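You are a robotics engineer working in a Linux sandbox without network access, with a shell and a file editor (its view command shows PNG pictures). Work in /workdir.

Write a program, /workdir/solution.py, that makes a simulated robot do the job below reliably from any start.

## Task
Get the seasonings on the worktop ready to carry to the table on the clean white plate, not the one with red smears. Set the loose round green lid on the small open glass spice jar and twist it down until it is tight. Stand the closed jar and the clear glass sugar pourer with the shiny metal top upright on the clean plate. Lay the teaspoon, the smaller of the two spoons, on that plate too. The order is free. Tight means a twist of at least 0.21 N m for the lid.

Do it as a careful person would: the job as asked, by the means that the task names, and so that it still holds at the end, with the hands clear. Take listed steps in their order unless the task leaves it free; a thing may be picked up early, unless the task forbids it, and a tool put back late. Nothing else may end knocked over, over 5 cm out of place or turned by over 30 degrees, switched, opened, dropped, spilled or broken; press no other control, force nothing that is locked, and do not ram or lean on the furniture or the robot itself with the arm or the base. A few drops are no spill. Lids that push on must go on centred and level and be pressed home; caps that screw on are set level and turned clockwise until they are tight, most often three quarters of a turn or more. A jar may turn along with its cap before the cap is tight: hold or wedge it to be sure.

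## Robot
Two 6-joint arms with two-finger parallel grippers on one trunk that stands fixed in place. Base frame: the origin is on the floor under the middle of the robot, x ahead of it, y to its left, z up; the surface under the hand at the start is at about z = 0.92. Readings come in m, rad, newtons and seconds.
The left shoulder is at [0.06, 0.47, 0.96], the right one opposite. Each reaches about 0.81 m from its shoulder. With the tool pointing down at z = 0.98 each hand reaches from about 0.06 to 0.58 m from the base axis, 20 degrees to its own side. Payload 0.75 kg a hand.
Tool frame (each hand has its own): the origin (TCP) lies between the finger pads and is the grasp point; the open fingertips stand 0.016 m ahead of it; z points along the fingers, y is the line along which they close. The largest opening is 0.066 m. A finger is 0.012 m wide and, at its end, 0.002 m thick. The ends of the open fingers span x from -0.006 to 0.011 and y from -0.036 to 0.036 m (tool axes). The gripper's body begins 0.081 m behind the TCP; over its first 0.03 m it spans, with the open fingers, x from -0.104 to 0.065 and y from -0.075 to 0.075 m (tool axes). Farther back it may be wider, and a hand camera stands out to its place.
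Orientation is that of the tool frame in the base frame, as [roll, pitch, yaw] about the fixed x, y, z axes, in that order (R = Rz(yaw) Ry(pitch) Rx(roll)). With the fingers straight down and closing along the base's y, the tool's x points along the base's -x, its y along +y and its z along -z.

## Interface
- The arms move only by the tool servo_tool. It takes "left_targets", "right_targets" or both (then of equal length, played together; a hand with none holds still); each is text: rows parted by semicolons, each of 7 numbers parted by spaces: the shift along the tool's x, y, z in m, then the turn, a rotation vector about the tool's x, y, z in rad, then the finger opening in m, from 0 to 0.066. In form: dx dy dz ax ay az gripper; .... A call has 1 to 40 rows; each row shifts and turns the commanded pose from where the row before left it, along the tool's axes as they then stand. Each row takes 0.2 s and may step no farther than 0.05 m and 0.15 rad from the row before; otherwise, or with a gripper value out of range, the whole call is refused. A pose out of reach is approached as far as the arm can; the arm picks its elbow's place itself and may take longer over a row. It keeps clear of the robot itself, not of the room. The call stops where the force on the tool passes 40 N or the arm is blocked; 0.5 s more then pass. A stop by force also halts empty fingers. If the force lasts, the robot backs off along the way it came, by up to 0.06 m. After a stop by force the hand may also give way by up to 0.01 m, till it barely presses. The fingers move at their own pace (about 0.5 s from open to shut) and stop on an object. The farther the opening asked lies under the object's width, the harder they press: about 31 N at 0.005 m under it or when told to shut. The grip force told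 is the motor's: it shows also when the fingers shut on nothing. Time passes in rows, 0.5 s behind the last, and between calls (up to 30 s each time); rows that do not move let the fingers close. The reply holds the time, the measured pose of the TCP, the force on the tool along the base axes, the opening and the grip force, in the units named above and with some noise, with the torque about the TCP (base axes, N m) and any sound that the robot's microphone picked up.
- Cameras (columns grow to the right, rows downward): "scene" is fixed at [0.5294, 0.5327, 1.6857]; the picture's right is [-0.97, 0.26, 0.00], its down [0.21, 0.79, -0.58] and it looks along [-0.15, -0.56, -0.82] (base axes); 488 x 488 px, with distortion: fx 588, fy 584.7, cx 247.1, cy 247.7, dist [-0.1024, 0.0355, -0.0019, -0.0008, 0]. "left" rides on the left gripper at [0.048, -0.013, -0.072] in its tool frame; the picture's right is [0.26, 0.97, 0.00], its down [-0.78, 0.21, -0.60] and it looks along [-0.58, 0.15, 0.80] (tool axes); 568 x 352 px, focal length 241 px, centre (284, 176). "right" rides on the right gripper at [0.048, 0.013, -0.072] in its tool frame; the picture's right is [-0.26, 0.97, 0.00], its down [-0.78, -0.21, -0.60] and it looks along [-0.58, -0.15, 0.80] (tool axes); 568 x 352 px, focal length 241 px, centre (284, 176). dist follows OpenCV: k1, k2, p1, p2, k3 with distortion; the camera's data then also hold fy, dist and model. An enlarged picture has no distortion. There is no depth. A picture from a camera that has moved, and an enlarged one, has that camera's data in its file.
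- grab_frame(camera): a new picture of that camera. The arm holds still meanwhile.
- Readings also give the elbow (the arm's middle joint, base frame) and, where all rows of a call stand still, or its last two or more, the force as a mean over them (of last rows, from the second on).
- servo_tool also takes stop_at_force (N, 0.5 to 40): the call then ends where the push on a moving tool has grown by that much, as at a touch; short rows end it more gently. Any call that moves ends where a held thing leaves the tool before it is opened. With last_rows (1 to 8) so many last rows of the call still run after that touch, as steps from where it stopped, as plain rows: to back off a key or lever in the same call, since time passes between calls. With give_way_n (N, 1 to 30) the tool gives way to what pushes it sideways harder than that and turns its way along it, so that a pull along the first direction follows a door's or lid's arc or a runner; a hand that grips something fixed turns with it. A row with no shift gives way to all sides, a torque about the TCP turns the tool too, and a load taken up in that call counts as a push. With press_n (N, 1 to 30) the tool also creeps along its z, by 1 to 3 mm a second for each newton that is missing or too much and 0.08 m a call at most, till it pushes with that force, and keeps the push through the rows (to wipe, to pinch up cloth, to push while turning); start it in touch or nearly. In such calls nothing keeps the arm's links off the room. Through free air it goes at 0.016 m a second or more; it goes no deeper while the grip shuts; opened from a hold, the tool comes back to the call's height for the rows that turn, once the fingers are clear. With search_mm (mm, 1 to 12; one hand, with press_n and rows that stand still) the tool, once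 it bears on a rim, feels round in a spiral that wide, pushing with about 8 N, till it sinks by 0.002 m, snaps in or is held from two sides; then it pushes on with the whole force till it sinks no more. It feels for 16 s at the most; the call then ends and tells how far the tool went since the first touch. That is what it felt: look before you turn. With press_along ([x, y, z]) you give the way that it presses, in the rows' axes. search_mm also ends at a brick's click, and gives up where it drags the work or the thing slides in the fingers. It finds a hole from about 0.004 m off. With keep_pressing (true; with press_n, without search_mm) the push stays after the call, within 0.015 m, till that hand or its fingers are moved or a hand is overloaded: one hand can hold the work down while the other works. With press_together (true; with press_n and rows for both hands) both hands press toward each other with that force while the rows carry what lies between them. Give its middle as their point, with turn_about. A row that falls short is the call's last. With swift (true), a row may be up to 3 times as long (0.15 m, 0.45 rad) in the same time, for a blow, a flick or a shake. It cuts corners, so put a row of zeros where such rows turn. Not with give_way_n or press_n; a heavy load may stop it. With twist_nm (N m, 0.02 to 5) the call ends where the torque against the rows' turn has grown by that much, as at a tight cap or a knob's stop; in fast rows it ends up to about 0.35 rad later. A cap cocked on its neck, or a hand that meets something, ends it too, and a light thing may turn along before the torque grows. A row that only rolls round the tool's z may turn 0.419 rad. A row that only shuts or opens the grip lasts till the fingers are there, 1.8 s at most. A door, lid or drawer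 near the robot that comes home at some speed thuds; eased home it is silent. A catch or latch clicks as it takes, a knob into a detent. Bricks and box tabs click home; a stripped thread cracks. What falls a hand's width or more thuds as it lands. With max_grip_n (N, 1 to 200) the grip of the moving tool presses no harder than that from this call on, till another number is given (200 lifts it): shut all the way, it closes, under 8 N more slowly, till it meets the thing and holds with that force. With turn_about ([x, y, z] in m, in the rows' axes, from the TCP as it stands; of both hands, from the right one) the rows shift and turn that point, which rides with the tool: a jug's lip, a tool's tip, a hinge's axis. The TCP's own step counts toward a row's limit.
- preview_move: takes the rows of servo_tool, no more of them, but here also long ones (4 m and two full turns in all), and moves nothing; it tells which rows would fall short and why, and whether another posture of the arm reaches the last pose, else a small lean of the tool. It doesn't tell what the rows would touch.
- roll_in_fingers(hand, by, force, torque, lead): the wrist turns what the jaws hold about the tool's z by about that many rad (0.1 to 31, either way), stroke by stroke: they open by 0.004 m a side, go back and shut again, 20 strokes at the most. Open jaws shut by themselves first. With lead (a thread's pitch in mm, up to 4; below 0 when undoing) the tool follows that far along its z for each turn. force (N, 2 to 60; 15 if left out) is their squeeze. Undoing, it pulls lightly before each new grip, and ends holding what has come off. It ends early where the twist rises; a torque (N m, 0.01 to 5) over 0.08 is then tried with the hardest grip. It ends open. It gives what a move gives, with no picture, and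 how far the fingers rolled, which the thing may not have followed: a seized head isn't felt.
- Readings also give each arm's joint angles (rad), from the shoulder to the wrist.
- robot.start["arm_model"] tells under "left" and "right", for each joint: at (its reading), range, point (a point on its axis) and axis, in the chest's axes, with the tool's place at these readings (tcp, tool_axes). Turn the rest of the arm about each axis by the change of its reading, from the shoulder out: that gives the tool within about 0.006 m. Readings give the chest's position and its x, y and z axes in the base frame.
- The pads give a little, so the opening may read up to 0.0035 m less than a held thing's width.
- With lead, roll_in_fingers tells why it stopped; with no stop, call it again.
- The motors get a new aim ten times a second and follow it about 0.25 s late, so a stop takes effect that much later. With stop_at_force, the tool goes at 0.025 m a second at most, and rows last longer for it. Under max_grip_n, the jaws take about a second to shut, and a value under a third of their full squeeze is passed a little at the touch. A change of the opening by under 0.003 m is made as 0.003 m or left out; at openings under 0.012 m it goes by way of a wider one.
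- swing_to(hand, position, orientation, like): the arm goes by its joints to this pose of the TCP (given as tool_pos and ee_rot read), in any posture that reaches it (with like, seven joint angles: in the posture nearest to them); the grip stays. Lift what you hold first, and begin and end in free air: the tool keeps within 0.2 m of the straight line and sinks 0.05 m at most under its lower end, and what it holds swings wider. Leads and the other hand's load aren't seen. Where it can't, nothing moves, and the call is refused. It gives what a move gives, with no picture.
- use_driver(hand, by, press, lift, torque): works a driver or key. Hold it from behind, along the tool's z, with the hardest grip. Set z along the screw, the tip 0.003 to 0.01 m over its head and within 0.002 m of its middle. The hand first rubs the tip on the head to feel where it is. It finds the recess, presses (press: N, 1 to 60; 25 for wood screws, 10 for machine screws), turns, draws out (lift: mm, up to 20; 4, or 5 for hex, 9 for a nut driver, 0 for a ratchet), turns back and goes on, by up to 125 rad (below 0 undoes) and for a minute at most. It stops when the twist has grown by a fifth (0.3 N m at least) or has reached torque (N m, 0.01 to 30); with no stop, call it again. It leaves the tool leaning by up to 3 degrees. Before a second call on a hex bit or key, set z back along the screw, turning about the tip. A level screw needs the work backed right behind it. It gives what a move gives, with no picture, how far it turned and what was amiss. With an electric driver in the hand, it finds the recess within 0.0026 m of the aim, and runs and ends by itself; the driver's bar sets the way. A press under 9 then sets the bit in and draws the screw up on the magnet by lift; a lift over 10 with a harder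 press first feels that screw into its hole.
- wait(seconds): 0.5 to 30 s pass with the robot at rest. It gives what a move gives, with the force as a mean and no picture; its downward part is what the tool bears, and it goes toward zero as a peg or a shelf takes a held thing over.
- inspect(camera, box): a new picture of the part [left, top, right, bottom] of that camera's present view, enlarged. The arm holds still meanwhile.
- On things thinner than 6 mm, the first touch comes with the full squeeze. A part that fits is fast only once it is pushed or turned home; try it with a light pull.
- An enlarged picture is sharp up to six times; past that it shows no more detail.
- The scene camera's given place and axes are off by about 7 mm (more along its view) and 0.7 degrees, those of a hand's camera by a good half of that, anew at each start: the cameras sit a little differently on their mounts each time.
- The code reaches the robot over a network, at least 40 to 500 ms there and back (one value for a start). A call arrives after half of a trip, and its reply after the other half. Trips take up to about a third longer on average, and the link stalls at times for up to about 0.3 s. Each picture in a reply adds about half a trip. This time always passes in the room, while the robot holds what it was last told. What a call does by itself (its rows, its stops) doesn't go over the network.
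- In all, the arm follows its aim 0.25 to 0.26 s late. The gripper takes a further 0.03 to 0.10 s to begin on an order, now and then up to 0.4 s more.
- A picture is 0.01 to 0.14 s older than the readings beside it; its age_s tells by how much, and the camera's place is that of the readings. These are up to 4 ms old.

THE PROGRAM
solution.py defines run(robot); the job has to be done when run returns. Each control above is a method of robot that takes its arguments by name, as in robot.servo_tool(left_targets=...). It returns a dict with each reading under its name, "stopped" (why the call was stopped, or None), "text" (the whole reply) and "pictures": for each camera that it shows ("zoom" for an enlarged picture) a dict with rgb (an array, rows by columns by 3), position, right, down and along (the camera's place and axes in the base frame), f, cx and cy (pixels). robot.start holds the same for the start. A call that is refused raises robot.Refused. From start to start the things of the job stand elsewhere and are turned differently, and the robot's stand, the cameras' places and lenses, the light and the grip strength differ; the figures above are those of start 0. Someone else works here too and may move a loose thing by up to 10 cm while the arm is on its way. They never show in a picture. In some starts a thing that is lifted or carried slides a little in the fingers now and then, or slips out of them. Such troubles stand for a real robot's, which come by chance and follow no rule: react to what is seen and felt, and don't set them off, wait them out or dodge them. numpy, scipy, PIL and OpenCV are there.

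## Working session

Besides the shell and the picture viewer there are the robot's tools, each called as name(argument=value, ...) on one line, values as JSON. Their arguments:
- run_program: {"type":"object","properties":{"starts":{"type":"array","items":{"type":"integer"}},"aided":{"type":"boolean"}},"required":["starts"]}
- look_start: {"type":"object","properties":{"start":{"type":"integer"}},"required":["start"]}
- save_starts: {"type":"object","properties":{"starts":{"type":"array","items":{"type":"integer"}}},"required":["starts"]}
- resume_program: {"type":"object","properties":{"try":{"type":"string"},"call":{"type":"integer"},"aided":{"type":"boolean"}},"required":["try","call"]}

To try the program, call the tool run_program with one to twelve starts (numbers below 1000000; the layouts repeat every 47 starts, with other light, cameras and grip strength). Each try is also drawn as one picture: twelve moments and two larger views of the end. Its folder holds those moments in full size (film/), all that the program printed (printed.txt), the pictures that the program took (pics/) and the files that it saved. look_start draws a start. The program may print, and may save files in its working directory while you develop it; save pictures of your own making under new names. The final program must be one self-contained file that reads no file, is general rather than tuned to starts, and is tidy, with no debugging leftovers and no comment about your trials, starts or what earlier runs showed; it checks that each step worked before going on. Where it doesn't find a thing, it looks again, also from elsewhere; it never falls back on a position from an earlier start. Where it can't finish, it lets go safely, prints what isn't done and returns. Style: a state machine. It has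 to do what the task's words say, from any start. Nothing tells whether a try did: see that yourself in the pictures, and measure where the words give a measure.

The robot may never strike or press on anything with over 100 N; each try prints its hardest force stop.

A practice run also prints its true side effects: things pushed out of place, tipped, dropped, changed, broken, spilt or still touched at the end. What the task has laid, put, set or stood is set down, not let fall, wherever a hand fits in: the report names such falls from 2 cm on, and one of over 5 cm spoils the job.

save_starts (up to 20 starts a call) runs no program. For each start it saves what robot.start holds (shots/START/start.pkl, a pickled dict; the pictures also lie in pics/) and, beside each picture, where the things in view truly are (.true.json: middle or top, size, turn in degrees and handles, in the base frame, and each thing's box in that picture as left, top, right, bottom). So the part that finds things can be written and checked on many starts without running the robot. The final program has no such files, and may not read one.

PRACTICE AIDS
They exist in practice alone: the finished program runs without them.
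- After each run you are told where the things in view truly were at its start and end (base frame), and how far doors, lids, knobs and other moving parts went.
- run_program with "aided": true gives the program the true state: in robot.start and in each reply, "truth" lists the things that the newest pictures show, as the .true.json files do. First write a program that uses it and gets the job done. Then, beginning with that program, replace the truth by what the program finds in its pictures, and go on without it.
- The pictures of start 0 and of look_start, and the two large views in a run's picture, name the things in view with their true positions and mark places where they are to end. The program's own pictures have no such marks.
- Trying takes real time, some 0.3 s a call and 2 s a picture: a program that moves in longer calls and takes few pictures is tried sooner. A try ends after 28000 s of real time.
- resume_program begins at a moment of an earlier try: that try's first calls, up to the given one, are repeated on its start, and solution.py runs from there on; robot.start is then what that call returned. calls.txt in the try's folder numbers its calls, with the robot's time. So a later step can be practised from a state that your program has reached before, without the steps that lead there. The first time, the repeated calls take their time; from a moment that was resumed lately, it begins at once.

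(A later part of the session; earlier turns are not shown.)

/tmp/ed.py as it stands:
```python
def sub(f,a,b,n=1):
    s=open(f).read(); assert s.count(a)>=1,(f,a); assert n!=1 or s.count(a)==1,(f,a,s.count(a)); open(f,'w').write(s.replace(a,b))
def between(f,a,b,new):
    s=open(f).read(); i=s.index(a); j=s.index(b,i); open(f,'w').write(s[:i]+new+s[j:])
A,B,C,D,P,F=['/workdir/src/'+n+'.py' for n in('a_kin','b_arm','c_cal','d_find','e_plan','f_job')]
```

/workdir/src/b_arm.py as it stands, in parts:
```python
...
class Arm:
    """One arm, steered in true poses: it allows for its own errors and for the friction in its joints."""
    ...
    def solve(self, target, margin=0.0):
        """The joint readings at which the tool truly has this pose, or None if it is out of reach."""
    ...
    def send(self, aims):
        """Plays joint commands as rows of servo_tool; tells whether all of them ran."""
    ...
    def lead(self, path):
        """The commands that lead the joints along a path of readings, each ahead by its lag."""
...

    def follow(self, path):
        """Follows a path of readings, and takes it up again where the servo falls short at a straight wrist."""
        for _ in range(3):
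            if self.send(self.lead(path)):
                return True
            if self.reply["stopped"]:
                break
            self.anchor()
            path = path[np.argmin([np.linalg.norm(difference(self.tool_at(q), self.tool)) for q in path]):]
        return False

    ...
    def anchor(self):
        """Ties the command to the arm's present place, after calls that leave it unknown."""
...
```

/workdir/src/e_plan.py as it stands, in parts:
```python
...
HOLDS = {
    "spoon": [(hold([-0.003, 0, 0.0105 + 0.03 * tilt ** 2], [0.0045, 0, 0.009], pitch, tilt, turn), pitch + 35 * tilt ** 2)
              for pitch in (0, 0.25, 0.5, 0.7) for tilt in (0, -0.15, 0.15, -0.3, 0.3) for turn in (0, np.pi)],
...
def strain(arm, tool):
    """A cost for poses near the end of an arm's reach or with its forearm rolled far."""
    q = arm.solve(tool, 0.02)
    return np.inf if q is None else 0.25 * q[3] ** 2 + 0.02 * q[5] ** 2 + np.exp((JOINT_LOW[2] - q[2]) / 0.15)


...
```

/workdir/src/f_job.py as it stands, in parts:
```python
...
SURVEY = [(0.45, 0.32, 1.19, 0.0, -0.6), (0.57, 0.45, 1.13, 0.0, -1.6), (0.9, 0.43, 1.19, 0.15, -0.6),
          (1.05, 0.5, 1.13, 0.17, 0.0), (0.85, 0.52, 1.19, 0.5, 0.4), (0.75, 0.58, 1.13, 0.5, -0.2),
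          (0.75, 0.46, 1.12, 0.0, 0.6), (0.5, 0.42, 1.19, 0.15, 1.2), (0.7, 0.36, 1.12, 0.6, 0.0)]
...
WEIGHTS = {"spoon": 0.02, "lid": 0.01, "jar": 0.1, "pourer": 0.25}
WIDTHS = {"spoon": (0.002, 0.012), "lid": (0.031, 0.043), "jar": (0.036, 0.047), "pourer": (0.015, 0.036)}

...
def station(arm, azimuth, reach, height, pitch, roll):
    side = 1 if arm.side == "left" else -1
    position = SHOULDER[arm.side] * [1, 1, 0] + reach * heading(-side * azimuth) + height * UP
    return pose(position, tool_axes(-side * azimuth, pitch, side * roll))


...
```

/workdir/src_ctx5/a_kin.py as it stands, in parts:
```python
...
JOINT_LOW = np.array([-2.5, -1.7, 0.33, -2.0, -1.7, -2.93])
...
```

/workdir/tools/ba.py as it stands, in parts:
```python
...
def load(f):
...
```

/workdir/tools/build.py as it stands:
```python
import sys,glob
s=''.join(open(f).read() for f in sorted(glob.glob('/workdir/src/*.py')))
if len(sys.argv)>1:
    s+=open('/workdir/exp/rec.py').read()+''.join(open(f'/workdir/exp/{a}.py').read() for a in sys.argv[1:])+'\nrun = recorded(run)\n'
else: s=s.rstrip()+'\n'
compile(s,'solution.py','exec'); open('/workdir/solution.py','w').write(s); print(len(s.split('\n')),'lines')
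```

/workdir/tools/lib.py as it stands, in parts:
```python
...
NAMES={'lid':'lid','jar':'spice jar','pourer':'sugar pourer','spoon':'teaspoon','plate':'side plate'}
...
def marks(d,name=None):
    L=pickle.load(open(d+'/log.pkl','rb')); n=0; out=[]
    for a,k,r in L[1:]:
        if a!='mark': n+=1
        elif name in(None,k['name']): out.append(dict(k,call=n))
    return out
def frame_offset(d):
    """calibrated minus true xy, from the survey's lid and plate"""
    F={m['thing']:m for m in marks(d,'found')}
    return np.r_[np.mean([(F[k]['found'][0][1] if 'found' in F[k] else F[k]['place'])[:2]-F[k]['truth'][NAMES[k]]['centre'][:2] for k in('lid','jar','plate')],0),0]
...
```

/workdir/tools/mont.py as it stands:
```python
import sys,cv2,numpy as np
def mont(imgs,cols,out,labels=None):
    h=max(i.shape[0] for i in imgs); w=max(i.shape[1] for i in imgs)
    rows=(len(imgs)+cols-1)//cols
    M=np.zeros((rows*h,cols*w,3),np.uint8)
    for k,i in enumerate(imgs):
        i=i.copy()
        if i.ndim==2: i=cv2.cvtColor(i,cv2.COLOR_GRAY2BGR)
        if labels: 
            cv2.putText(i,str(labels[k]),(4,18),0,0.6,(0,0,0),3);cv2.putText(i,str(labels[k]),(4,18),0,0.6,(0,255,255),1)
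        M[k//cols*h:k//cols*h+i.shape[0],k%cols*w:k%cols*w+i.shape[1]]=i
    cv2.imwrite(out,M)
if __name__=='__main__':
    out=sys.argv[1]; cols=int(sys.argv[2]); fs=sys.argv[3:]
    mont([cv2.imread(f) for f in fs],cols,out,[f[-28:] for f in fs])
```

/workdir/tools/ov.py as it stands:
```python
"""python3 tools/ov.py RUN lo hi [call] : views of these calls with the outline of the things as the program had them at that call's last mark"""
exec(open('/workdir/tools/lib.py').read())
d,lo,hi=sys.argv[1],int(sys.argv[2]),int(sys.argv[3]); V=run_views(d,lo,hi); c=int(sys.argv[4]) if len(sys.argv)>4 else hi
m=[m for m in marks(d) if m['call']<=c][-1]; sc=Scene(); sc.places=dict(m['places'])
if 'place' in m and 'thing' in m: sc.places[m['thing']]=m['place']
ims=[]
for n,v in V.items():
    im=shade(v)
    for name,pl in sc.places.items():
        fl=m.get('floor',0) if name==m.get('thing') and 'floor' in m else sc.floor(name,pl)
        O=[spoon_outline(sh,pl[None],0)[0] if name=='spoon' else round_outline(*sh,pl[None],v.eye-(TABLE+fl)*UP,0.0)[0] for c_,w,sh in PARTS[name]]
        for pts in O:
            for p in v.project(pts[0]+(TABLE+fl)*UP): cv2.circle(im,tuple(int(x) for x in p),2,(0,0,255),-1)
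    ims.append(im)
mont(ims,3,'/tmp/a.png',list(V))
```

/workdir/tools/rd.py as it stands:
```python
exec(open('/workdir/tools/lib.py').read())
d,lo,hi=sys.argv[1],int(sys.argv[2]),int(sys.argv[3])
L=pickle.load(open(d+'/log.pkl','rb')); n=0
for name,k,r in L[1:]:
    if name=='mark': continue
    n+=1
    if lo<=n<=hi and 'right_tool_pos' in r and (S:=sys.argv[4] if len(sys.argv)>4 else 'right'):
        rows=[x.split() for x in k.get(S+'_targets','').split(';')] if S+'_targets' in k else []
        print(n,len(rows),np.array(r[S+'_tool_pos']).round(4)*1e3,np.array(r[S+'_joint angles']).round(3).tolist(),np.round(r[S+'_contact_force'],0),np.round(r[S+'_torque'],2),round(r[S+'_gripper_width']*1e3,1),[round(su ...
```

View /tmp/a.png

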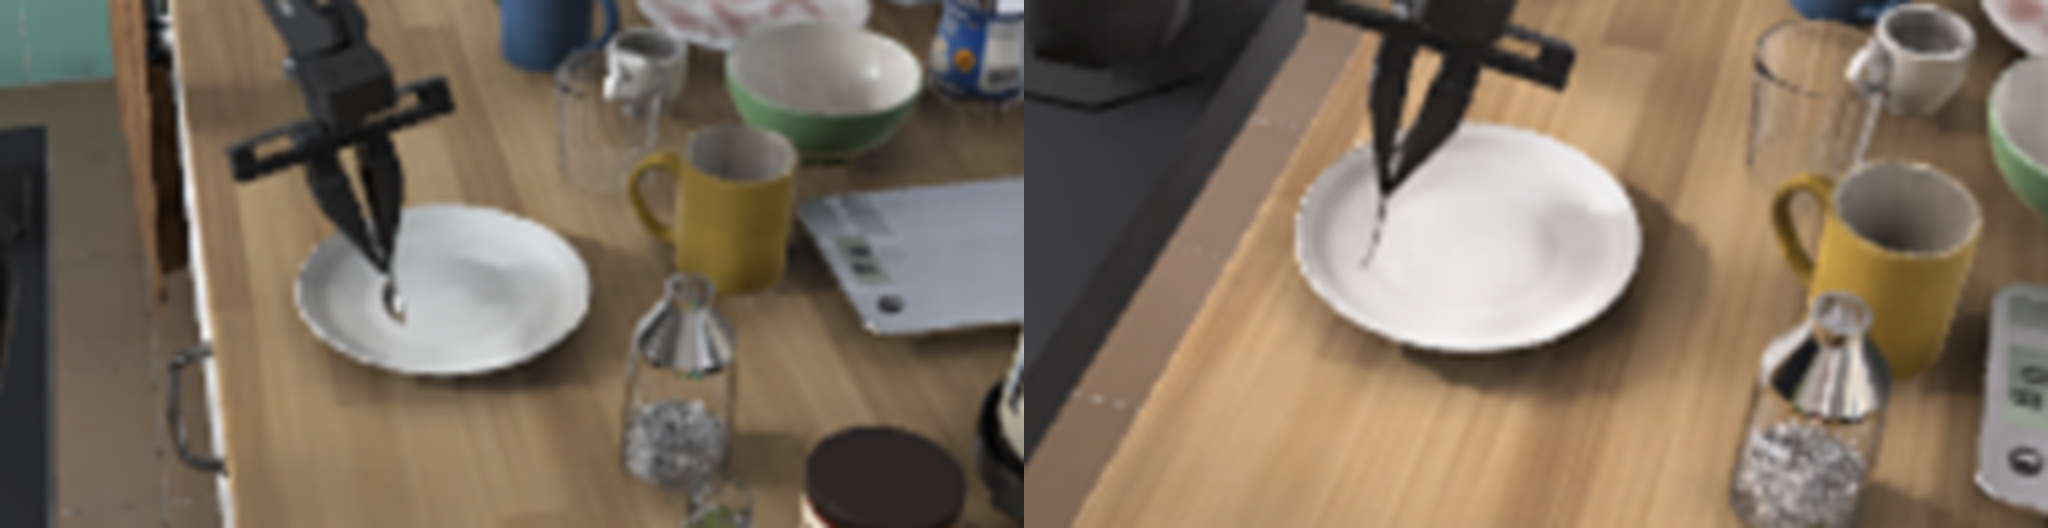

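```bash
cd /workdir && python3 tools/rd.py runs/015_start4 56 60 right | cut -c1-170; cat > /tmp/e2.py <<'E'
exec(open('/tmp/ed.py').read())
sub(F,'"spoon": (0.002, 0.012)','"spoon": (0.0011, 0.012)')
sub(P,'pitch + 35 * tilt ** 2','pitch + 60 * tilt ** 2')
sub(P,'np.exp((JOINT_LOW[2] - q[2]) / 0.15)','np.exp((0.74 - q[2]) / 0.1)')
between(B,'    def follow(self','            self.anchor()','''    def follow(self, path):
        """Follows a path of readings, taking it up again after a stop that the posture explains: the servo falls
        short at a straight wrist, and friction reads as a large force at a straight elbow."""
        for _ in range(6):
            if self.send(self.lead(path)):
                return True
            if self.reply["stopped"] and not ("force" in self.reply["stopped"] and self.joints[2] < 0.9):
                break
''')
E
python3 /tmp/e2.py; cat > /tmp/p5.py <<'E'
exec(open('/workdir/tools/lib.py').read())
rb=NS(start=pickle.load(open('/workdir/shots/0/start.pkl','rb')))
a=Arm(rb,'right')
print([round(a.solve(station(a,*r))[2],2) for r in SURVEY])
E
python3 /tmp/p5.py; (python3 tools/dry.py $(seq 0 2 38) > /tmp/d0.txt 2>&1 &  python3 tools/dry.py $(seq 1 2 39) > /tmp/d1.txt 2>&1; wait); sort -n /tmp/d0.txt /tmp/d1.txt | sed -E 's/ \([-0-9. ]+\)//g; s/ [0-9]+s//g; s/\([0-9]+s\)//g' | cut -c1-200
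```

```text
56 2 [ 395.3 -202.1  942.5] [0.96, 0.143, 0.0, 1.977, -0.887, 0.901, 1.618] [1. 3. 6.] [-0.22  0.09 -0.29] 4.9 [0.0, 0.0, 0.0]
57 40 [ 349.9 -171.2  969.9] [1.063, 0.005, 0.0, 2.049, -0.831, 0.82, 1.389] [-0. -2.  1.] [-0.12  0.   -0.07] 0.0 [-105.8, 152.8, 26.4]
58 0 [ 349.5 -171.3  969.5] [1.063, 0.005, 0.0, 2.049, -0.827, 0.82, 1.388] [-0.  0.  6.] [-0.03  0.03  0.01] 0.0 [0.0, 0.0, 0.0]
59 2 [ 349.2 -171.6  968.1] [1.063, 0.007, 0.0, 2.049, -0.824, 0.82, 1.388] [-2. -4.  2.] [ 0.05 -0.12  0.14] 20.1 [0.0, 0.0, 0.0]
60 9 [ 320.5 -178.1 1014.8] [1.131, -0.112, 0.0, 2.014, -0.74, 0.977, 1.311] [  2.   0. -11.] [ 0.29 -0.15  0.24] 20.1 [-19.3, -2.1, -66.4]
[np.float64(1.17), np.float64(0.76), np.float64(0.72), np.float64(0.61), np.float64(0.7), np.float64(0.58), np.float64(0.74), np.float64(0.8), np.float64(1.86)]
0 spo:l 0.7 p0.0 | jar:r 1.1 p0.8 | cap 0.4 0.0 | jar:l 2.4 p0.9 | pou:l 2.9 p1.1 | OK
1 spo:l 4.4 p0.7 | jar:r 1.1 p0.8 | cap 0.4 0.0 | jar:l 2.8 p0.9 | pou:l 2.3 p1.1 | OK
2 spo:l 2.0 p0.5 | jar:r 1.6 p0.8 | cap 0.5 0.7 | jar:l 2.4 p0.8 | pou:l 1.9 p0.8 | OK
3 spoon:X | spoon:X | spo:l 11.0 p0.8 | jar:r 2.2 p0.8 | cap 1.1 0.1 | jar:l 2.9 p0.9 | pou:l 4.6 p1.1 | OK
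4 spo:r 4.1 p0.7 | jar:r 2.0 p0.8 | cap 0.6 0.0 | jar:r 3.2 p1.0 | pou:r 2.4 p1.0 | OK
5 spo:r 3.0 p0.7 | jar:r 1.2 p0.8 | cap 0.6 0.0 | jar:l 2.4 p0.9 | pou:r 2.3 p1.0 | OK
6 spoon:X | spo:r 2.4 p0.3 | spo:l 0.7 p0.3 | jar:r 1.1 p0.8 | cap 0.4 0.0 | jar:l 2.4 p0.9 | pou:l 2.2 p1.0 | OK
7 spoon:X | spoon:X | spo:l 7.7 p0.7 | jar:r 2.1 p0.8 | cap 1.1 0.1 | jar:l 2.3 p0.9 | pou:r 4.2 p1.1 | OK
8 spoon:X | spoon:X | spo:l 11.1 p0.8 | jar:r 1.4 p0.8 | cap 0.7 0.1 | jar:l 2.6 p0.9 | pou:l 3.1 p1.1 | OK
9 spo:l 0.8 p0.3 | jar:r 1.2 p0.8 | cap 0.5 0.0 | jar:l 2.2 p0.8 | pou:l 2.2 p1.0 | OK
10 spo:l 1.1 p0.3 | jar:r 1.5 p0.8 | cap 0.4 0.0 | jar:l 2.4 p0.9 | pou:r 3.5 p1.1 | OK
11 spo:l 1.5 p0.5 | jar:r 1.3 p0.8 | cap 0.7 0.0 | jar:l 2.4 p0.9 | pou:l 2.4 p1.0 | OK
12 spoon:X | spoon:X | spo:l 9.2 p0.8 | jar:r 2.1 p0.8 | cap 0.7 0.0 | jar:l 2.3 p0.9 | pou:l 3.4 p1.1 | OK
13 spoon:X | spo:r 2.3 p0.0 | spo:l 0.9 p0.3 | jar:r 1.4 p0.8 | cap 0.4 0.0 | jar:l 2.3 p0.9 | pou:r 2.7 p1.1 | OK
14 spo:l 1.7 p0.5 | jar:r 1.0 p0.8 | cap 0.4 0.0 | jar:l 2.6 p0.9 | pou:l 2.5 p1.1 | OK
15 spo:l 2.1 p0.2 | jar:r 1.1 p0.8 | cap 0.4 0.0 | jar:l 2.4 p0.9 | pou:l 3.2 p1.1 | OK
16 spoon:X | spo:r 2.0 p0.3 | spo:l 1.0 p0.3 | jar:r 1.3 p0.8 | cap 0.4 0.0 | jar:l 2.4 p0.9 | pou:l 2.8 p1.1 | OK
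17 spoon:X | spo:r 2.2 p0.0 | spo:l 0.7 p0.3 | jar:r 1.1 p0.8 | cap 0.4 0.0 | jar:l 2.4 p0.9 | pou:r 2.9 p1.1 | OK
18 spo:l 1.6 p0.5 | jar:r 1.1 p0.8 | cap 0.4 0.0 | jar:l 2.4 p0.9 | pou:l 2.6 p1.1 | OK
19 spoon:X | spo:r 4.5 p0.3 | spo:l 2.7 p0.3 | jar:r 1.6 p0.8 | cap 0.6 0.0 | jar:l 2.6 p0.9 | pou:l 1.9 p0.8 | OK
20 spo:r 2.0 p0.5 | jar:r 1.3 p0.8 | cap 0.6 0.0 | jar:l 2.5 p0.9 | pou:r 2.2 p0.8 | OK
21 spo:l 1.9 p0.5 | jar:r 1.0 p0.8 | cap 0.4 0.0 | jar:l 2.8 p0.9 | pou:r 2.4 p1.1 | OK
22 spo:l 3.0 p0.7 | jar:r 1.0 p0.8 | cap 0.4 0.0 | jar:l 2.7 p0.9 | pou:l 2.0 p0.8 | OK
23 spoon:X | spo:r 2.2 p0.0 | spo:l 1.0 p0.3 | jar:r 1.4 p0.8 | cap 0.4 0.0 | jar:l 2.3 p0.9 | pou:l 2.3 p1.0 | OK
24 spoon:X | spo:r 2.2 p0.0 | spo:l 1.0 p0.3 | jar:r 1.3 p0.8 | cap 0.5 0.0 | jar:l 2.3 p0.8 | pou:l 3.3 p1.1 | OK
25 spoon:X | spo:r 3.9 p0.7 | spo:l 0.7 p0.3 | jar:r 1.1 p0.8 | cap 0.4 0.0 | jar:l 2.5 p0.9 | pou:l 1.9 p0.8 | OK
26 spo:l 1.7 p0.5 | jar:r 1.5 p0.8 | cap 0.4 0.0 | jar:l 2.8 p0.9 | pourer:X | pourer:X | pou:r 5.4 p1.1 | OK
27 spo:l 1.3 p0.5 | jar:r 1.5 p0.8 | cap 0.7 0.1 | jar:l 2.4 p0.9 | pou:l 2.2 p1.0 | OK
28 spo:r 4.3 p0.7 | jar:r 1.1 p0.8 | cap 0.5 0.0 | jar:r 2.4 p0.9 | pou:r 2.4 p1.0 | OK
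29 spo:l 1.1 p0.5 | jar:r 1.5 p0.8 | cap 0.7 0.1 | jar:l 2.7 p0.9 | pou:l 3.4 p1.1 | OK
30 spo:l 3.8 p0.7 | jar:r 2.3 p0.8 | cap 0.5 0.0 | jar:l 2.5 p0.9 | pou:l 2.0 p0.8 | OK
31 spo:l 1.6 p0.5 | jar:r 1.3 p0.8 | cap 0.7 0.0 | jar:l 2.8 p0.9 | pou:l 2.7 p1.1 | OK
32 spo:l 0.8 p0.3 | jar:r 1.4 p0.8 | cap 0.7 0.1 | jar:l 2.4 p0.9 | pou:l 2.2 p1.0 | OK
33 spoon:X | spo:r 2.0 p0.3 | spo:l 0.7 p0.3 | jar:r 1.1 p0.8 | cap 0.4 0.0 | jar:l 2.4 p0.9 | pou:l 4.8 p1.1 | OK
34 spoon:X | spoon:X | spo:r 5.4 p0.7 | jar:r 1.5 p0.8 | cap 0.7 0.1 | jar:l 2.6 p0.9 | pourer:X | pourer:X | pou:l 8.9 p1.1 | OK
35 spo:l 1.3 p0.5 | jar:r 1.5 p0.8 | cap 0.5 0.7 | jar:l 2.4 p0.8 | pou:l 1.9 p0.8 | OK
36 spo:l 2.8 p0.7 | jar:r 1.0 p0.8 | cap 0.4 0.0 | jar:l 2.3 p0.9 | pou:l 2.3 p0.8 | OK
37 spoon:X | spo:r 3.0 p0.7 | spo:l 1.0 p0.3 | jar:r 1.5 p0.8 | cap 0.7 0.1 | jar:l 2.6 p0.9 | pou:l 2.5 p1.1 | OK
38 spo:l 0.6 p0.0 | jar:r 1.4 p0.8 | cap 0.5 0.0 | jar:l 2.1 p0.8 | pou:l 2.2 p1.0 | OK
39 spo:r 1.9 p0.5 | jar:r 1.4 p0.8 | cap 0.7 0.0 | jar:r 2.7 p0.9 | pou:r 2.5 p1.1 | OK
```

```bash
cd /workdir && cat > /tmp/e3.py <<'E'
exec(open('/tmp/ed.py').read())
between(F,'SURVEY = [','PARKED =','''SURVEY = [(0.45, 0.32, 1.19, 0.0, -0.6), (0.57, 0.44, 1.13, 0.0, -1.6), (0.9, 0.42, 1.19, 0.15, -0.6),
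          (1.05, 0.48, 1.13, 0.17, 0.0), (0.85, 0.51, 1.19, 0.5, 0.4), (0.75, 0.56, 1.13, 0.5, -0.2),
          (0.75, 0.45, 1.12, 0.0, 0.6), (0.5, 0.42, 1.19, 0.15, 1.2), (0.7, 0.36, 1.12, 0.6, 0.0)]
''')
E
python3 /tmp/e3.py; python3 /tmp/p5.py; python3 tools/build.py dev
cat > tools/sum.py <<'E'
"""one-paragraph summary of runs: moves, alarms, lid data, worst errors"""
exec(open('/workdir/tools/lib.py').read())
for d in sys.argv[1:]:
    if not os.path.exists(d+'/log.pkl'): continue
    M=marks(d); o=[]; off=frame_offset(d); worst={}
    for m in M:
        n=m['name']; t=m['truth'].get(NAMES.get(m.get('thing')))
        if n=='surveyed' and not m['ok']: o.append('BADCAL')
        if n=='plan' and m['arm']: o.append('%s:%s%.0f'%(m['thing'][:3],m['arm'][0],m['cost']))
        if n=='moved': o.append('MOVED %s@%d(%.0f,%.0f)'%(m['thing'][:3],m['call'],*m['shift'][:2]))
        if n=='state' and m['state']=='recover': o.append('RECOVER@%d'%m['call'])
        if n=='sought': o.append('sank%.0f'%(m['sank']*1e3))
        if n=='lid': o.append('f%.0f'%(m['floor']*1e3))
        if n=='stroke': o.append('T%d:%d'%(len(m['torques']),max(m['torques'])))
        if n=='at grasp' and np.linalg.norm(m['miss'][:3])>.003: o.append('miss%.0f@%d'%(np.linalg.norm(m['miss'][:3])*1e3,m['call']))
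        if n=='down' and abs(m['miss'][2])>.003: o.append('down%+.0f@%d'%(m['miss'][2]*1e3,m['call']))
        if n=='carried' and m['thing']=='spoon' and m['width']<.003: o.append('rolled')
        if n=='again' and t:
            e=np.linalg.norm(m['place'][:2]-off[:2]-t['centre'][:2])*1e3
            if e>6 or m['score']<.4: o.append('again %s@%d %.2f/%.0f'%(m['thing'][:3],m['call'],m['score'],e))
    T=M[-1]['truth']
    print(d[5:],' '.join(o),'| tilts',[T[NAMES[k]]['tilt'] for k in('spoon','jar','pourer','lid')],'lid-jar %.0f'%(1e3*(T['lid']['centre'][2]-T['spice jar']['centre'][2])))
E
python3 tools/sum.py runs/015_*; cp /tmp/ed.py tools/ed.py
```

```text
[np.float64(1.17), np.float64(0.84), np.float64(0.8), np.float64(0.81), np.float64(0.79), np.float64(0.8), np.float64(0.83), np.float64(0.8), np.float64(1.86)]
1623 lines
015_start12 spo:l6 MOVED spo@54(29,78) spo:l4 rolled RECOVER@72 jar:r2 f113 sank1 f88 f86 T10:12 f85 T10:13 f85 T10:52 jar:l3 pou:r4 MOVED jar@248(-5,10) pou:r4 MOVED jar@260(-9,11) pou:r4 RECOVER@284 RECOVER@285 RECOVER@286 RECOVER@287 RECOVER@288 pou:r4 RECOVER@330 RECOVER@331 down+5@337 | tilts [24, 0, 0, 0] lid-jar 45
015_start2 spo:l2 jar:r2 f113 sank12 f93 f92 T10:12 f90 T10:11 f90 T9:51 jar:l2 pou:l2 | tilts [4, 0, 0, 0] lid-jar 45
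015_start4 spo:r4 RECOVER@57 spo:r3 jar:r3 down+7@130 f109 sank13 f89 f89 T10:10 f86 T10:9 f86 T10:45 jar:l4 MOVED spo@263(-0,-13) pou:l3 again pou@306 0.39/4 again pou@315 0.39/4 | tilts [18, 0, 0, 0] lid-jar 45
015_start7 spo:l4 f111 sank0 f99 f110 sank12 f88 f88 T11:14 f89 T11:16 f89 T11:27 f89 T9:60 jar:l2 pou:r3 | tilts [3, 0, 0, 0] lid-jar 45
015_start8 spo:l7 rolled RECOVER@59 jar:r1 f110 sank12 f90 f89 T10:12 f85 T10:9 f85 T10:52 jar:l5 down+3@228 pou:l3 again pou@261 0.38/9 again jar@267 0.45/8 again pou@270 0.37/9 again spo@273 0.39/4 | tilts [18, 0, 0, 0] lid-jar 45
```

run_program(starts=[12,13,19,22,25,26], aided=true)

```text
start 12: the program ran to its end; ended at 455 s after 277 calls; force stops 0; side effects: none; picture: runs/016_start12/film.png
truly, at the start (base frame, m): teaspoon middle [0.478, -0.087, 0.927], turned -82.0 degrees; side plate middle [0.46, 0.15, 0.93], turned -90.0 degrees; spice jar middle [0.549, -0.175, 0.97], turned -66.0 degrees; sugar pourer middle [0.569, -0.034, 0.987], turned -31.0 degrees; lid middle [0.48, -0.25, 0.929], turned -90.0 degrees; dishwasher tablet middle [0.597, -0.242, 0.931], turned -86.0 degrees; coffee tin lid middle [0.655, -0.145, 0.988], turned -90.0 degrees; dishwasher tablet middle [0.596, -0.283, 0.931], turned -96.0 degrees; mug middle [0.648, 0.175, 0.967], turned 155.0 degrees; tumbler middle [0.605, 0.295, 0.966], turned -90.0 degrees; ground coffee tin middle [0.655, -0.145, 0.955], turned -90.0 degrees; tablet dish middle [0.615, -0.28, 0.934], turned -90.0 degrees; dishwasher tablet middle [0.635, -0.26, 0.931], turned -82.0 degrees
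truly, at the end (base frame, m): teaspoon middle [0.414, 0.143, 0.938], turned -89.0 degrees; side plate middle [0.46, 0.15, 0.93], turned -90.0 degrees; spice jar middle [0.46, 0.189, 0.976], turned 13.0 degrees; sugar pourer middle [0.475, 0.123, 0.994], turned -12.0 degrees; lid middle [0.46, 0.189, 1.021], turned 41.0 degrees
truly, parts that move: kitchen scale tare button slides from 0 (shut) to 2 (open) mm: -0 at the start, -0 to -0 on the way, -0 at the end; kettle switch turns from 0 (shut) to 14 (open) degrees: 0 at the start, 0 to 0 on the way, 0 at the end; kettle lid turns from 0 (shut) to 82 (open) degrees: -0 at the start, -0 to -0 on the way, -0 at the end; top drawer slides from 0 (shut) to 585 (open) mm: 0 at the start, 0 to 0 on the way, 0 at the end; left hot plate heat dial turns from 210 (shut) to 0 (open) degrees: 210 at the start, 210 to 210 on the way, 210 at the end; second drawer slides from 0 (shut) to 585 (open) mm: 0 at the start, 0 to 0 on the way, 0 at the end

start 13: the program ran to its end; ended at 503 s after 300 calls; force stops 0; side effects: none; picture: runs/016_start13/film.png
truly, at the start (base frame, m): teaspoon middle [0.315, -0.141, 0.927], turned -174.0 degrees; side plate middle [0.38, 0.176, 0.93], turned -172.0 degrees; spice jar middle [0.482, -0.275, 0.97], turned 105.0 degrees; sugar pourer middle [0.486, -0.134, 0.987], turned 2.0 degrees; spoon middle [0.35, 0.45, 0.929], turned -90.0 degrees; lid middle [0.43, -0.35, 0.929], turned -90.0 degrees; mug middle [0.565, 0.385, 0.967], turned -55.0 degrees; coffee tin lid middle [0.605, -0.245, 0.988], turned -90.0 degrees; dishwasher tablet middle [0.547, -0.342, 0.931], turned -86.0 degrees; worn scouring pad middle [0.572, 0.515, 0.926]; ground coffee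 tin middle [0.605, -0.245, 0.955], turned -90.0 degrees; dishwasher tablet middle [0.546, -0.383, 0.931], turned -96.0 degrees; tablet dish middle [0.565, -0.38, 0.934], turned -90.0 degrees; dishwasher tablet middle [0.585, -0.36, 0.931], turned -82.0 degrees; dishwasher tablet middle [0.582, -0.412, 0.931], turned -102.0 degrees; espresso cup middle [0.605, 0.29, 0.948], turned -140.0 degrees
truly, at the end (base frame, m): teaspoon middle [0.333, 0.168, 0.938], turned 104.0 degrees; side plate middle [0.38, 0.176, 0.93], turned -171.0 degrees; spice jar middle [0.379, 0.214, 0.976], turned 155.0 degrees; sugar pourer middle [0.395, 0.151, 0.994], turned 26.0 degrees; lid middle [0.379, 0.214, 1.021], turned 49.0 degrees; spoon middle [0.35, 0.45, 0.929], turned -90.0 degrees
truly, parts that move: kettle switch turns from 0 (shut) to 14 (open) degrees: 0 at the start, 0 to 0 on the way, 0 at the end; kitchen scale tare button slides from 0 (shut) to 2 (open) mm: -0 at the start, -0 to -0 on the way, -0 at the end; kettle lid turns from 0 (shut) to 82 (open) degrees: -0 at the start, -0 to -0 on the way, -0 at the end; top drawer slides from 0 (shut) to 585 (open) mm: 0 at the start, 0 to 0 on the way, 0 at the end; left hot plate heat dial turns from 210 (shut) to 0 (open) degrees: 210 at the start, 210 to 210 on the way, 210 at the end; second drawer slides from 0 (shut) to 585 (open) mm: 0 at the start, 0 to 0 on the way, 0 at the end; store cupboard drawer slides from 0 (shut) to 585 (open) mm: 0 at the start, 0 to 0 on the way, 0 at the end

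start 19: the program ran to its end; ended at 451 s after 225 calls; force stops 0; side effects: none; picture: runs/016_start19/film.png
truly, at the start (base frame, m): teaspoon middle [0.302, -0.119, 0.927], turned 42.0 degrees; side plate middle [0.36, 0.193, 0.93], turned 18.0 degrees; spice jar middle [0.433, -0.08, 0.97], turned 19.0 degrees; sugar pourer middle [0.404, 0.009, 0.987], turned 14.0 degrees; lid middle [0.43, -0.25, 0.929], turned -90.0 degrees; dishwasher tablet middle [0.547, -0.242, 0.931], turned -86.0 degrees; coffee tin lid middle [0.605, -0.145, 0.988], turned -90.0 degrees; dishwasher tablet middle [0.546, -0.283, 0.931], turned -96.0 degrees; ground coffee tin middle [0.605, -0.145, 0.955], turned -90.0 degrees; tablet dish middle [0.565, -0.28, 0.934], turned -90.0 degrees; tumbler middle [0.555, 0.295, 0.966], turned -90.0 degrees; mug middle [0.598, 0.175, 0.967], turned 155.0 degrees; dishwasher tablet middle [0.585, -0.26, 0.931], turned -82.0 degrees; dishwasher tablet middle [0.582, -0.312, 0.931], turned -102.0 degrees
truly, at the end (base frame, m): teaspoon middle [0.32, 0.185, 0.936], turned 107.0 degrees; side plate middle [0.36, 0.193, 0.93], turned 18.0 degrees; spice jar middle [0.333, -0.158, 0.97], turned -8.0 degrees; sugar pourer middle [0.404, 0.009, 0.987], turned 14.0 degrees; lid middle [0.426, -0.251, 0.929], turned -98.0 degrees; spoon middle [0.35, 0.55, 0.929], turned -90.0 degrees
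truly, parts that move: kitchen scale tare button slides from 0 (shut) to 2 (open) mm: -0 at the start, -0 to -0 on the way, -0 at the end; kettle lid turns from 0 (shut) to 82 (open) degrees: -0 at the start, -0 to -0 on the way, -0 at the end; kettle switch turns from 0 (shut) to 14 (open) degrees: 0 at the start, 0 to 0 on the way, 0 at the end; top drawer slides from 0 (shut) to 585 (open) mm: 0 at the start, 0 to 0 on the way, 0 at the end; left hot plate heat dial turns from 210 (shut) to 0 (open) degrees: 210 at the start, 210 to 210 on the way, 210 at the end; second drawer slides from 0 (shut) to 585 (open) mm: 0 at the start, 0 to 0 on the way, 0 at the end; store cupboard drawer slides from 0 (shut) to 585 (open) mm: 0 at the start, 0 to 0 on the way, 0 at the end
Not done: the lid tight on the jar.
Not done: the jar on the plate.
Not done: the sugar pourer on the plate.

start 22: the program ran to its end; ended at 407 s after 282 calls; force stops 0; side effects: none; picture: runs/016_start22/film.png
truly, at the start (base frame, m): teaspoon middle [0.295, -0.101, 0.927], turned -121.0 degrees; side plate middle [0.392, 0.24, 0.93], turned -3.0 degrees; spice jar middle [0.451, -0.101, 0.97], turned -132.0 degrees; sugar pourer middle [0.458, 0.063, 0.987], turned 52.0 degrees; lid middle [0.43, -0.25, 0.929], turned -90.0 degrees; tumbler middle [0.555, 0.295, 0.966], turned -90.0 degrees; mug middle [0.598, 0.175, 0.967], turned 155.0 degrees; coffee tin lid middle [0.605, -0.145, 0.988], turned -90.0 degrees; dishwasher tablet middle [0.547, -0.242, 0.931], turned -86.0 degrees; ground coffee tin middle [0.605, -0.145, 0.955], turned -90.0 degrees; spoon middle [0.35, 0.55, 0.929], turned -90.0 degrees; dishwasher tablet middle [0.546, -0.283,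 0.931], turned -96.0 degrees; tablet dish middle [0.565, -0.28, 0.934], turned -90.0 degrees; dishwasher tablet middle [0.585, -0.26, 0.931], turned -82.0 degrees; espresso cup middle [0.605, 0.39, 0.948], turned -140.0 degrees; mug middle [0.565, 0.485, 0.967], turned -55.0 degrees
truly, at the end (base frame, m): teaspoon middle [0.347, 0.249, 0.937], turned 78.0 degrees; side plate middle [0.392, 0.24, 0.93], turned -3.0 degrees; spice jar middle [0.416, 0.271, 0.976], turned -100.0 degrees; sugar pourer middle [0.394, 0.211, 0.994], turned 60.0 degrees; lid middle [0.416, 0.271, 1.021], turned -3.0 degrees; spoon middle [0.35, 0.55, 0.929], turned -90.0 degrees
truly, parts that move: kitchen scale tare button slides from 0 (shut) to 2 (open) mm: -0 at the start, -0 to -0 on the way, -0 at the end; kettle switch turns from 0 (shut) to 14 (open) degrees: 0 at the start, 0 to 0 on the way, 0 at the end; kettle lid turns from 0 (shut) to 82 (open) degrees: -0 at the start, -0 to -0 on the way, -0 at the end; top drawer slides from 0 (shut) to 585 (open) mm: 0 at the start, 0 to 0 on the way, 0 at the end; left hot plate heat dial turns from 210 (shut) to 0 (open) degrees: 210 at the start, 210 to 210 on the way, 210 at the end; second drawer slides from 0 (shut) to 585 (open) mm: 0 at the start, 0 to 0 on the way, 0 at the end; store cupboard drawer slides from 0 (shut) to 585 (open) mm: 0 at the start, 0 to 0 on the way, 0 at the end

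start 25: the program ran to its end; ended at 514 s after 320 calls; force stops 0; side effects: none; picture: runs/016_start25/film.png
truly, at the start (base frame, m): teaspoon middle [0.399, -0.104, 0.927], turned -18.0 degrees; side plate middle [0.357, 0.191, 0.93], turned -94.0 degrees; spice jar middle [0.442, -0.225, 0.97], turned -83.0 degrees; sugar pourer middle [0.442, 0.003, 0.987], turned 13.0 degrees; lid middle [0.43, -0.3, 0.929], turned -90.0 degrees; dishwasher tablet middle [0.547, -0.292, 0.931], turned -86.0 degrees; coffee tin lid middle [0.605, -0.195, 0.988], turned -90.0 degrees; dishwasher tablet middle [0.546, -0.333, 0.931], turned -96.0 degrees; ground coffee tin middle [0.605, -0.195, 0.955], turned -90.0 degrees; tablet dish middle [0.565, -0.33, 0.934], turned -90.0 degrees; dishwasher tablet middle [0.585, -0.31, 0.931], turned -82.0 degrees; tumbler middle [0.555, 0.245, 0.966], turned -90.0 degrees; dishwasher tablet middle [0.582, -0.362, 0.931], turned -102.0 degrees; mug middle [0.598, 0.125, 0.967], turned 155.0 degrees; kettle switch middle [0.693, -0.193, 0.958], turned to 0.0 degrees (shut 0.0, open 14.0); spoon middle [0.35, 0.5, 0.929], turned -90.0 degrees
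truly, at the end (base frame, m): teaspoon middle [0.318, 0.187, 0.936], turned -79.0 degrees; side plate middle [0.357, 0.191, 0.93], turned -94.0 degrees; spice jar middle [0.347, 0.227, 0.976], turned -44.0 degrees; sugar pourer middle [0.377, 0.168, 0.994], turned 21.0 degrees; lid middle [0.347, 0.227, 1.021], turned -119.0 degrees; spoon middle [0.35, 0.5, 0.929], turned -90.0 degrees
truly, parts that move: kettle switch turns from 0 (shut) to 14 (open) degrees: 0 at the start, 0 to 0 on the way, 0 at the end; kitchen scale tare button slides from 0 (shut) to 2 (open) mm: -0 at the start, -0 to -0 on the way, -0 at the end; kettle lid turns from 0 (shut) to 82 (open) degrees: -0 at the start, -0 to -0 on the way, -0 at the end; left hot plate heat dial turns from 210 (shut) to 0 (open) degrees: 210 at the start, 210 to 210 on the way, 210 at the end; top drawer slides from 0 (shut) to 585 (open) mm: 0 at the start, 0 to 0 on the way, 0 at the end; store cupboard drawer slides from 0 (shut) to 585 (open) mm: 0 at the start, 0 to 0 on the way, 0 at the end

start 26: the program ran to its end; ended at 407 s after 262 calls; force stops 0; side effects: none; picture: runs/016_start26/film.png
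truly, at the start (base frame, m): teaspoon middle [0.349, -0.018, 0.927], turned 0.0 degrees; side plate middle [0.348, 0.152, 0.93], turned -120.0 degrees; spice jar middle [0.503, -0.17, 0.97], turned -50.0 degrees; sugar pourer middle [0.642, -0.044, 0.987], turned -169.0 degrees; lid middle [0.43, -0.25, 0.929], turned -90.0 degrees; dishwasher tablet middle [0.547, -0.242, 0.931], turned -86.0 degrees; coffee tin lid middle [0.605, -0.145, 0.988], turned -90.0 degrees; mug middle [0.598, 0.175, 0.967], turned 155.0 degrees; dishwasher tablet middle [0.546, -0.283, 0.931], turned -96.0 degrees; tumbler middle [0.555, 0.295, 0.966], turned -90.0 degrees; ground coffee tin middle [0.605, -0.145, 0.955], turned -90.0 degrees; tablet dish middle [0.565, -0.28, 0.934], turned -90.0 degrees; dishwasher tablet middle [0.585, -0.26, 0.931], turned -82.0 degrees; dishwasher tablet middle [0.582, -0.312, 0.931], turned -102.0 degrees
truly, at the end (base frame, m): teaspoon middle [0.307, 0.151, 0.937], turned 90.0 degrees; side plate middle [0.348, 0.152, 0.93], turned -120.0 degrees; spice jar middle [0.357, 0.186, 0.976], turned -23.0 degrees; sugar pourer middle [0.346, 0.121, 0.994], turned -141.0 degrees; lid middle [0.357, 0.186, 1.021], turned -48.0 degrees; spoon middle [0.35, 0.55, 0.929], turned -90.0 degrees
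truly, parts that move: kitchen scale tare button slides from 0 (shut) to 2 (open) mm: -0 at the start, -0 to -0 on the way, -0 at the end; kettle lid turns from 0 (shut) to 82 (open) degrees: -0 at the start, -0 to -0 on the way, -0 at the end; kettle switch turns from 0 (shut) to 14 (open) degrees: 0 at the start, 0 to 0 on the way, 0 at the end; top drawer slides from 0 (shut) to 585 (open) mm: 0 at the start, 0 to 0 on the way, 0 at the end; left hot plate heat dial turns from 210 (shut) to 0 (open) degrees: 210 at the start, 210 to 210 on the way, 210 at the end; second drawer slides from 0 (shut) to 585 (open) mm: 0 at the start, 0 to 0 on the way, 0 at the end
```

```bash
cd /workdir; python3 tools/sum.py runs/016_*; python3 tools/tr.py runs/016_start19 140 225 | grep -v 'state ' | cut -c1-140 | head -34
```

```text
016_start12 spo:l9 rolled jar:r3 f114 sank1 f85 f86 T10:10 f85 T10:11 f85 T12:47 jar:l3 pou:l4 MOVED spo@227(4,-20) pou:l4 MOVED spo@235(5,-19) pou:l4 again pou@274 0.57/8 | tilts [24, 0, 0, 0] lid-jar 45
016_start13 spo:r2 MOVED spo@54(58,-65) spo:r3 spo:l1 jar:r1 f112 sank9 f88 f85 T10:12 f87 T10:9 f85 T11:47 jar:l2 pou:r2 | tilts [23, 0, 0, 0] lid-jar 45
016_start19 spo:r10 MOVED jar@50(-4,10) again jar@54 0.57/11 spo:r10 down+5@74 jar:r2 again jar@106 0.57/11 f112 sank2 f99 f115 sank1 f104 f113 sank0 f99 f113 sank-0 f98 f113 sank-0 f102 f111 sank-1 f103 f113 sank-1 f101 f112 sank3 f98 | tilts [29, 0, 0, 0] lid-jar -41
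016_start22 spo:l3 jar:r1 MOVED pou@105(-0,8) f109 sank11 f88 f85 T10:14 f85 T10:14 f85 T10:49 jar:l3 MOVED spo@227(-4,-13) pou:l2 again pou@270 0.36/8 again pou@279 0.38/7 | tilts [2, 0, 0, 0] lid-jar 45
016_start25 spo:r4 MOVED spo@54(-54,38) spo:l2 jar:r1 f113 sank5 f92 f108 sank6 f101 f114 sank1 f85 f86 T10:16 f86 T10:14 f85 T10:49 jar:l3 pou:l3 MOVED spo@271(4,-16) pou:l3 MOVED spo@279(3,-14) pou:l3 again pou@308 0.46/8 again pou@317 0.44/8 | tilts [22, 0, 0, 0] lid-jar 45
016_start26 spo:l2 jar:r1 f113 sank11 f90 f85 T10:8 f85 T10:7 f85 T9:44 jar:l3 pou:r9 again pou@249 0.38/7 again pou@258 0.37/4 | tilts [33, 0, 0, 0] lid-jar 45
143 246s over lid miss=[ 0.5  0.2 -0.6 -0.1  0.1  0.1]
144 servo_tool >> the right tool went since the first touch: [0.0029, -0.0096, -0.0006]
144 264s sought lid miss=[ 4.4 -8.7 -4.1  1.1 -0.9 -0.2] sank=0.001 z109 tilt 1
146 264s lid lid score=0.355 shift=[ 2. -3.  0.] floor=0.104 err=[-4.2  5.6] z109 tilt 1
151 268s lid lid score=0.788 shift=[0. 0. 0.] floor=0.113 err=[-0.1  0.2] z122 tilt 3
152 269s over lid miss=[ 0.4  0.2 -0.7  0.1 -0.   0. ]
153 servo_tool >> the right tool went since the first touch: [0.0038, 0.0031, -0.0001]
153 287s sought lid miss=[ 4.7  3.8 -4.2  2.4 -0.2  0.7] sank=0.0 z109 tilt 0
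155 287s lid lid score=0.681 shift=[4. 3. 0.] floor=0.099 err=[-1.2 -0.4] z109 tilt 0
160 291s lid lid score=0.73 shift=[-1.  0.  0.] floor=0.113 err=[-1.  -0.3] z123 tilt 2
165 296s over lid miss=[ 0.4 -0.1 -0.3 -0.1  0.1  0.1]
166 servo_tool >> the right tool went since the first touch: [0.0013, 0.0054, 0.0002]
166 314s sought lid miss=[ 2.9  6.6 -4.3  2.2 -0.   0.5] sank=-0.0 z109 tilt 0
168 314s lid lid score=0.609 shift=[3. 6. 0.] floor=0.098 err=[-1.2 -1.4] z109 tilt 0
173 318s lid lid score=0.78 shift=[0. 0. 0.] floor=0.113 err=[-0.2 -0.4] z122 tilt 2
177 323s over lid miss=[ 0.2 -0.1  0.9 -0.1 -0.1 -0.1]
178 servo_tool >> the right tool went since the first touch: [0.0017, -0.0017, 0.0003]
178 341s sought lid miss=[ 3.3 -0.1 -3.8  3.4 -2.   1.5] sank=-0.0 z109 tilt 2
180 341s lid lid score=0.689 shift=[2. 1. 0.] floor=0.102 err=[-2.2  0.6] z109 tilt 2
185 345s lid lid score=0.752 shift=[-1.  0.  0.] floor=0.111 err=[-0.9 -0.2] z121 tilt 2
187 347s over lid miss=[-0.3 -0.1 -0.4  0.1 -0.1 -0. ]
188 servo_tool >> the right tool went since the first touch: [0.0034, 0.0017, 0.0007]
188 365s sought lid miss=[ 4.5  2.1 -4.8  1.5 -0.8  0.1] sank=-0.001 z109 tilt 3
190 365s lid lid score=0.605 shift=[3. 2. 0.] floor=0.103 err=[-2.2 -0.4] z109 tilt 2
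195 369s lid lid score=0.766 shift=[-1.  0.  0.] floor=0.113 err=[-1.2  0.1] z123 tilt 2
197 372s over lid miss=[ 0.2 -0.2 -0.8  0.2 -0.4 -0.1]
198 servo_tool >> the right tool went since the first touch: [0.0012, 0.0037, 0.0006]
198 390s sought lid miss=[ 1.5  3.2 -3.7  3.  -1.5  0.1] sank=-0.001 z110 tilt 4
200 390s lid lid score=0.682 shift=[1. 3. 0.] floor=0.101 err=[-1.2 -0.4] z110 tilt 4
205 394s lid lid score=0.718 shift=[ 0. -1.  0.] floor=0.112 err=[ 0.6 -1.4] z123 tilt 3
207 396s over lid miss=[-0.   0.4 -0.3  0.  -0.   0.1]
208 servo_tool >> the right tool went since the first touch: [-0.0008, -0.0015, -0.0027]
208 414s sought lid miss=[-0.7 -1.3 -8.6  0.4 -1.5 -1.5] sank=0.003 z107 tilt 15
210 414s lid lid score=0.668 shift=[-1. -1.  0.] floor=0.098 err=[ 0.8 -0.4] z107 tilt 15
```

```bash
cd /workdir && python3 tools/tr.py runs/016_start19 100 142 | grep -v 'state ' | cut -c1-140; python3 tools/ov.py runs/016_start19 104 131 114
```

```text
101 179s placed jar goal=[ 327. -150.   50.] z50 tilt 0
106 184s again jar score=0.574 shift=[-3.1  0.4  0. ] err=[-1.1 10.4] z50 tilt 0
116 198s at grasp jar miss=[-0.1 -0.3 -0.3 -0.2 -0.   0. ] err=[-1.1 10.4]
117 199s shut jar width=42.8 miss=[-0.3 -0.7 -0.2 -0.1 -0.2 -0.2]
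124 209s at grasp lid miss=[ 0.3 -1.2  0.   0.2 -0.3  0. ] err=[ 0.  -0.5]
125 210s shut lid width=37.5 miss=[-0.3 -1.7 -1.5 -0.   0.   0. ]
129 217s lid lid score=0.765 shift=[-1.  0.  0.] floor=0.112 err=[-1.1  0. ] z121 tilt 0
131 220s over lid miss=[ 0.3  0.4 -0.6 -0.   0.  -0.1]
132 servo_tool >> the right tool went since the first touch: [-0.0024, 0.0042, -0.0025]
132 237s sought lid miss=[-2.   4.7 -5.8  1.  -1.7  0.4] sank=0.003 z109 tilt 1
134 237s lid lid score=0.728 shift=[-1.  3.  0.] floor=0.099 err=[-0.2 -2.4] z109 tilt 1
139 241s lid lid score=0.757 shift=[-2.  0.  0.] floor=0.115 err=[-2.1  0.3] z123 tilt 2
```

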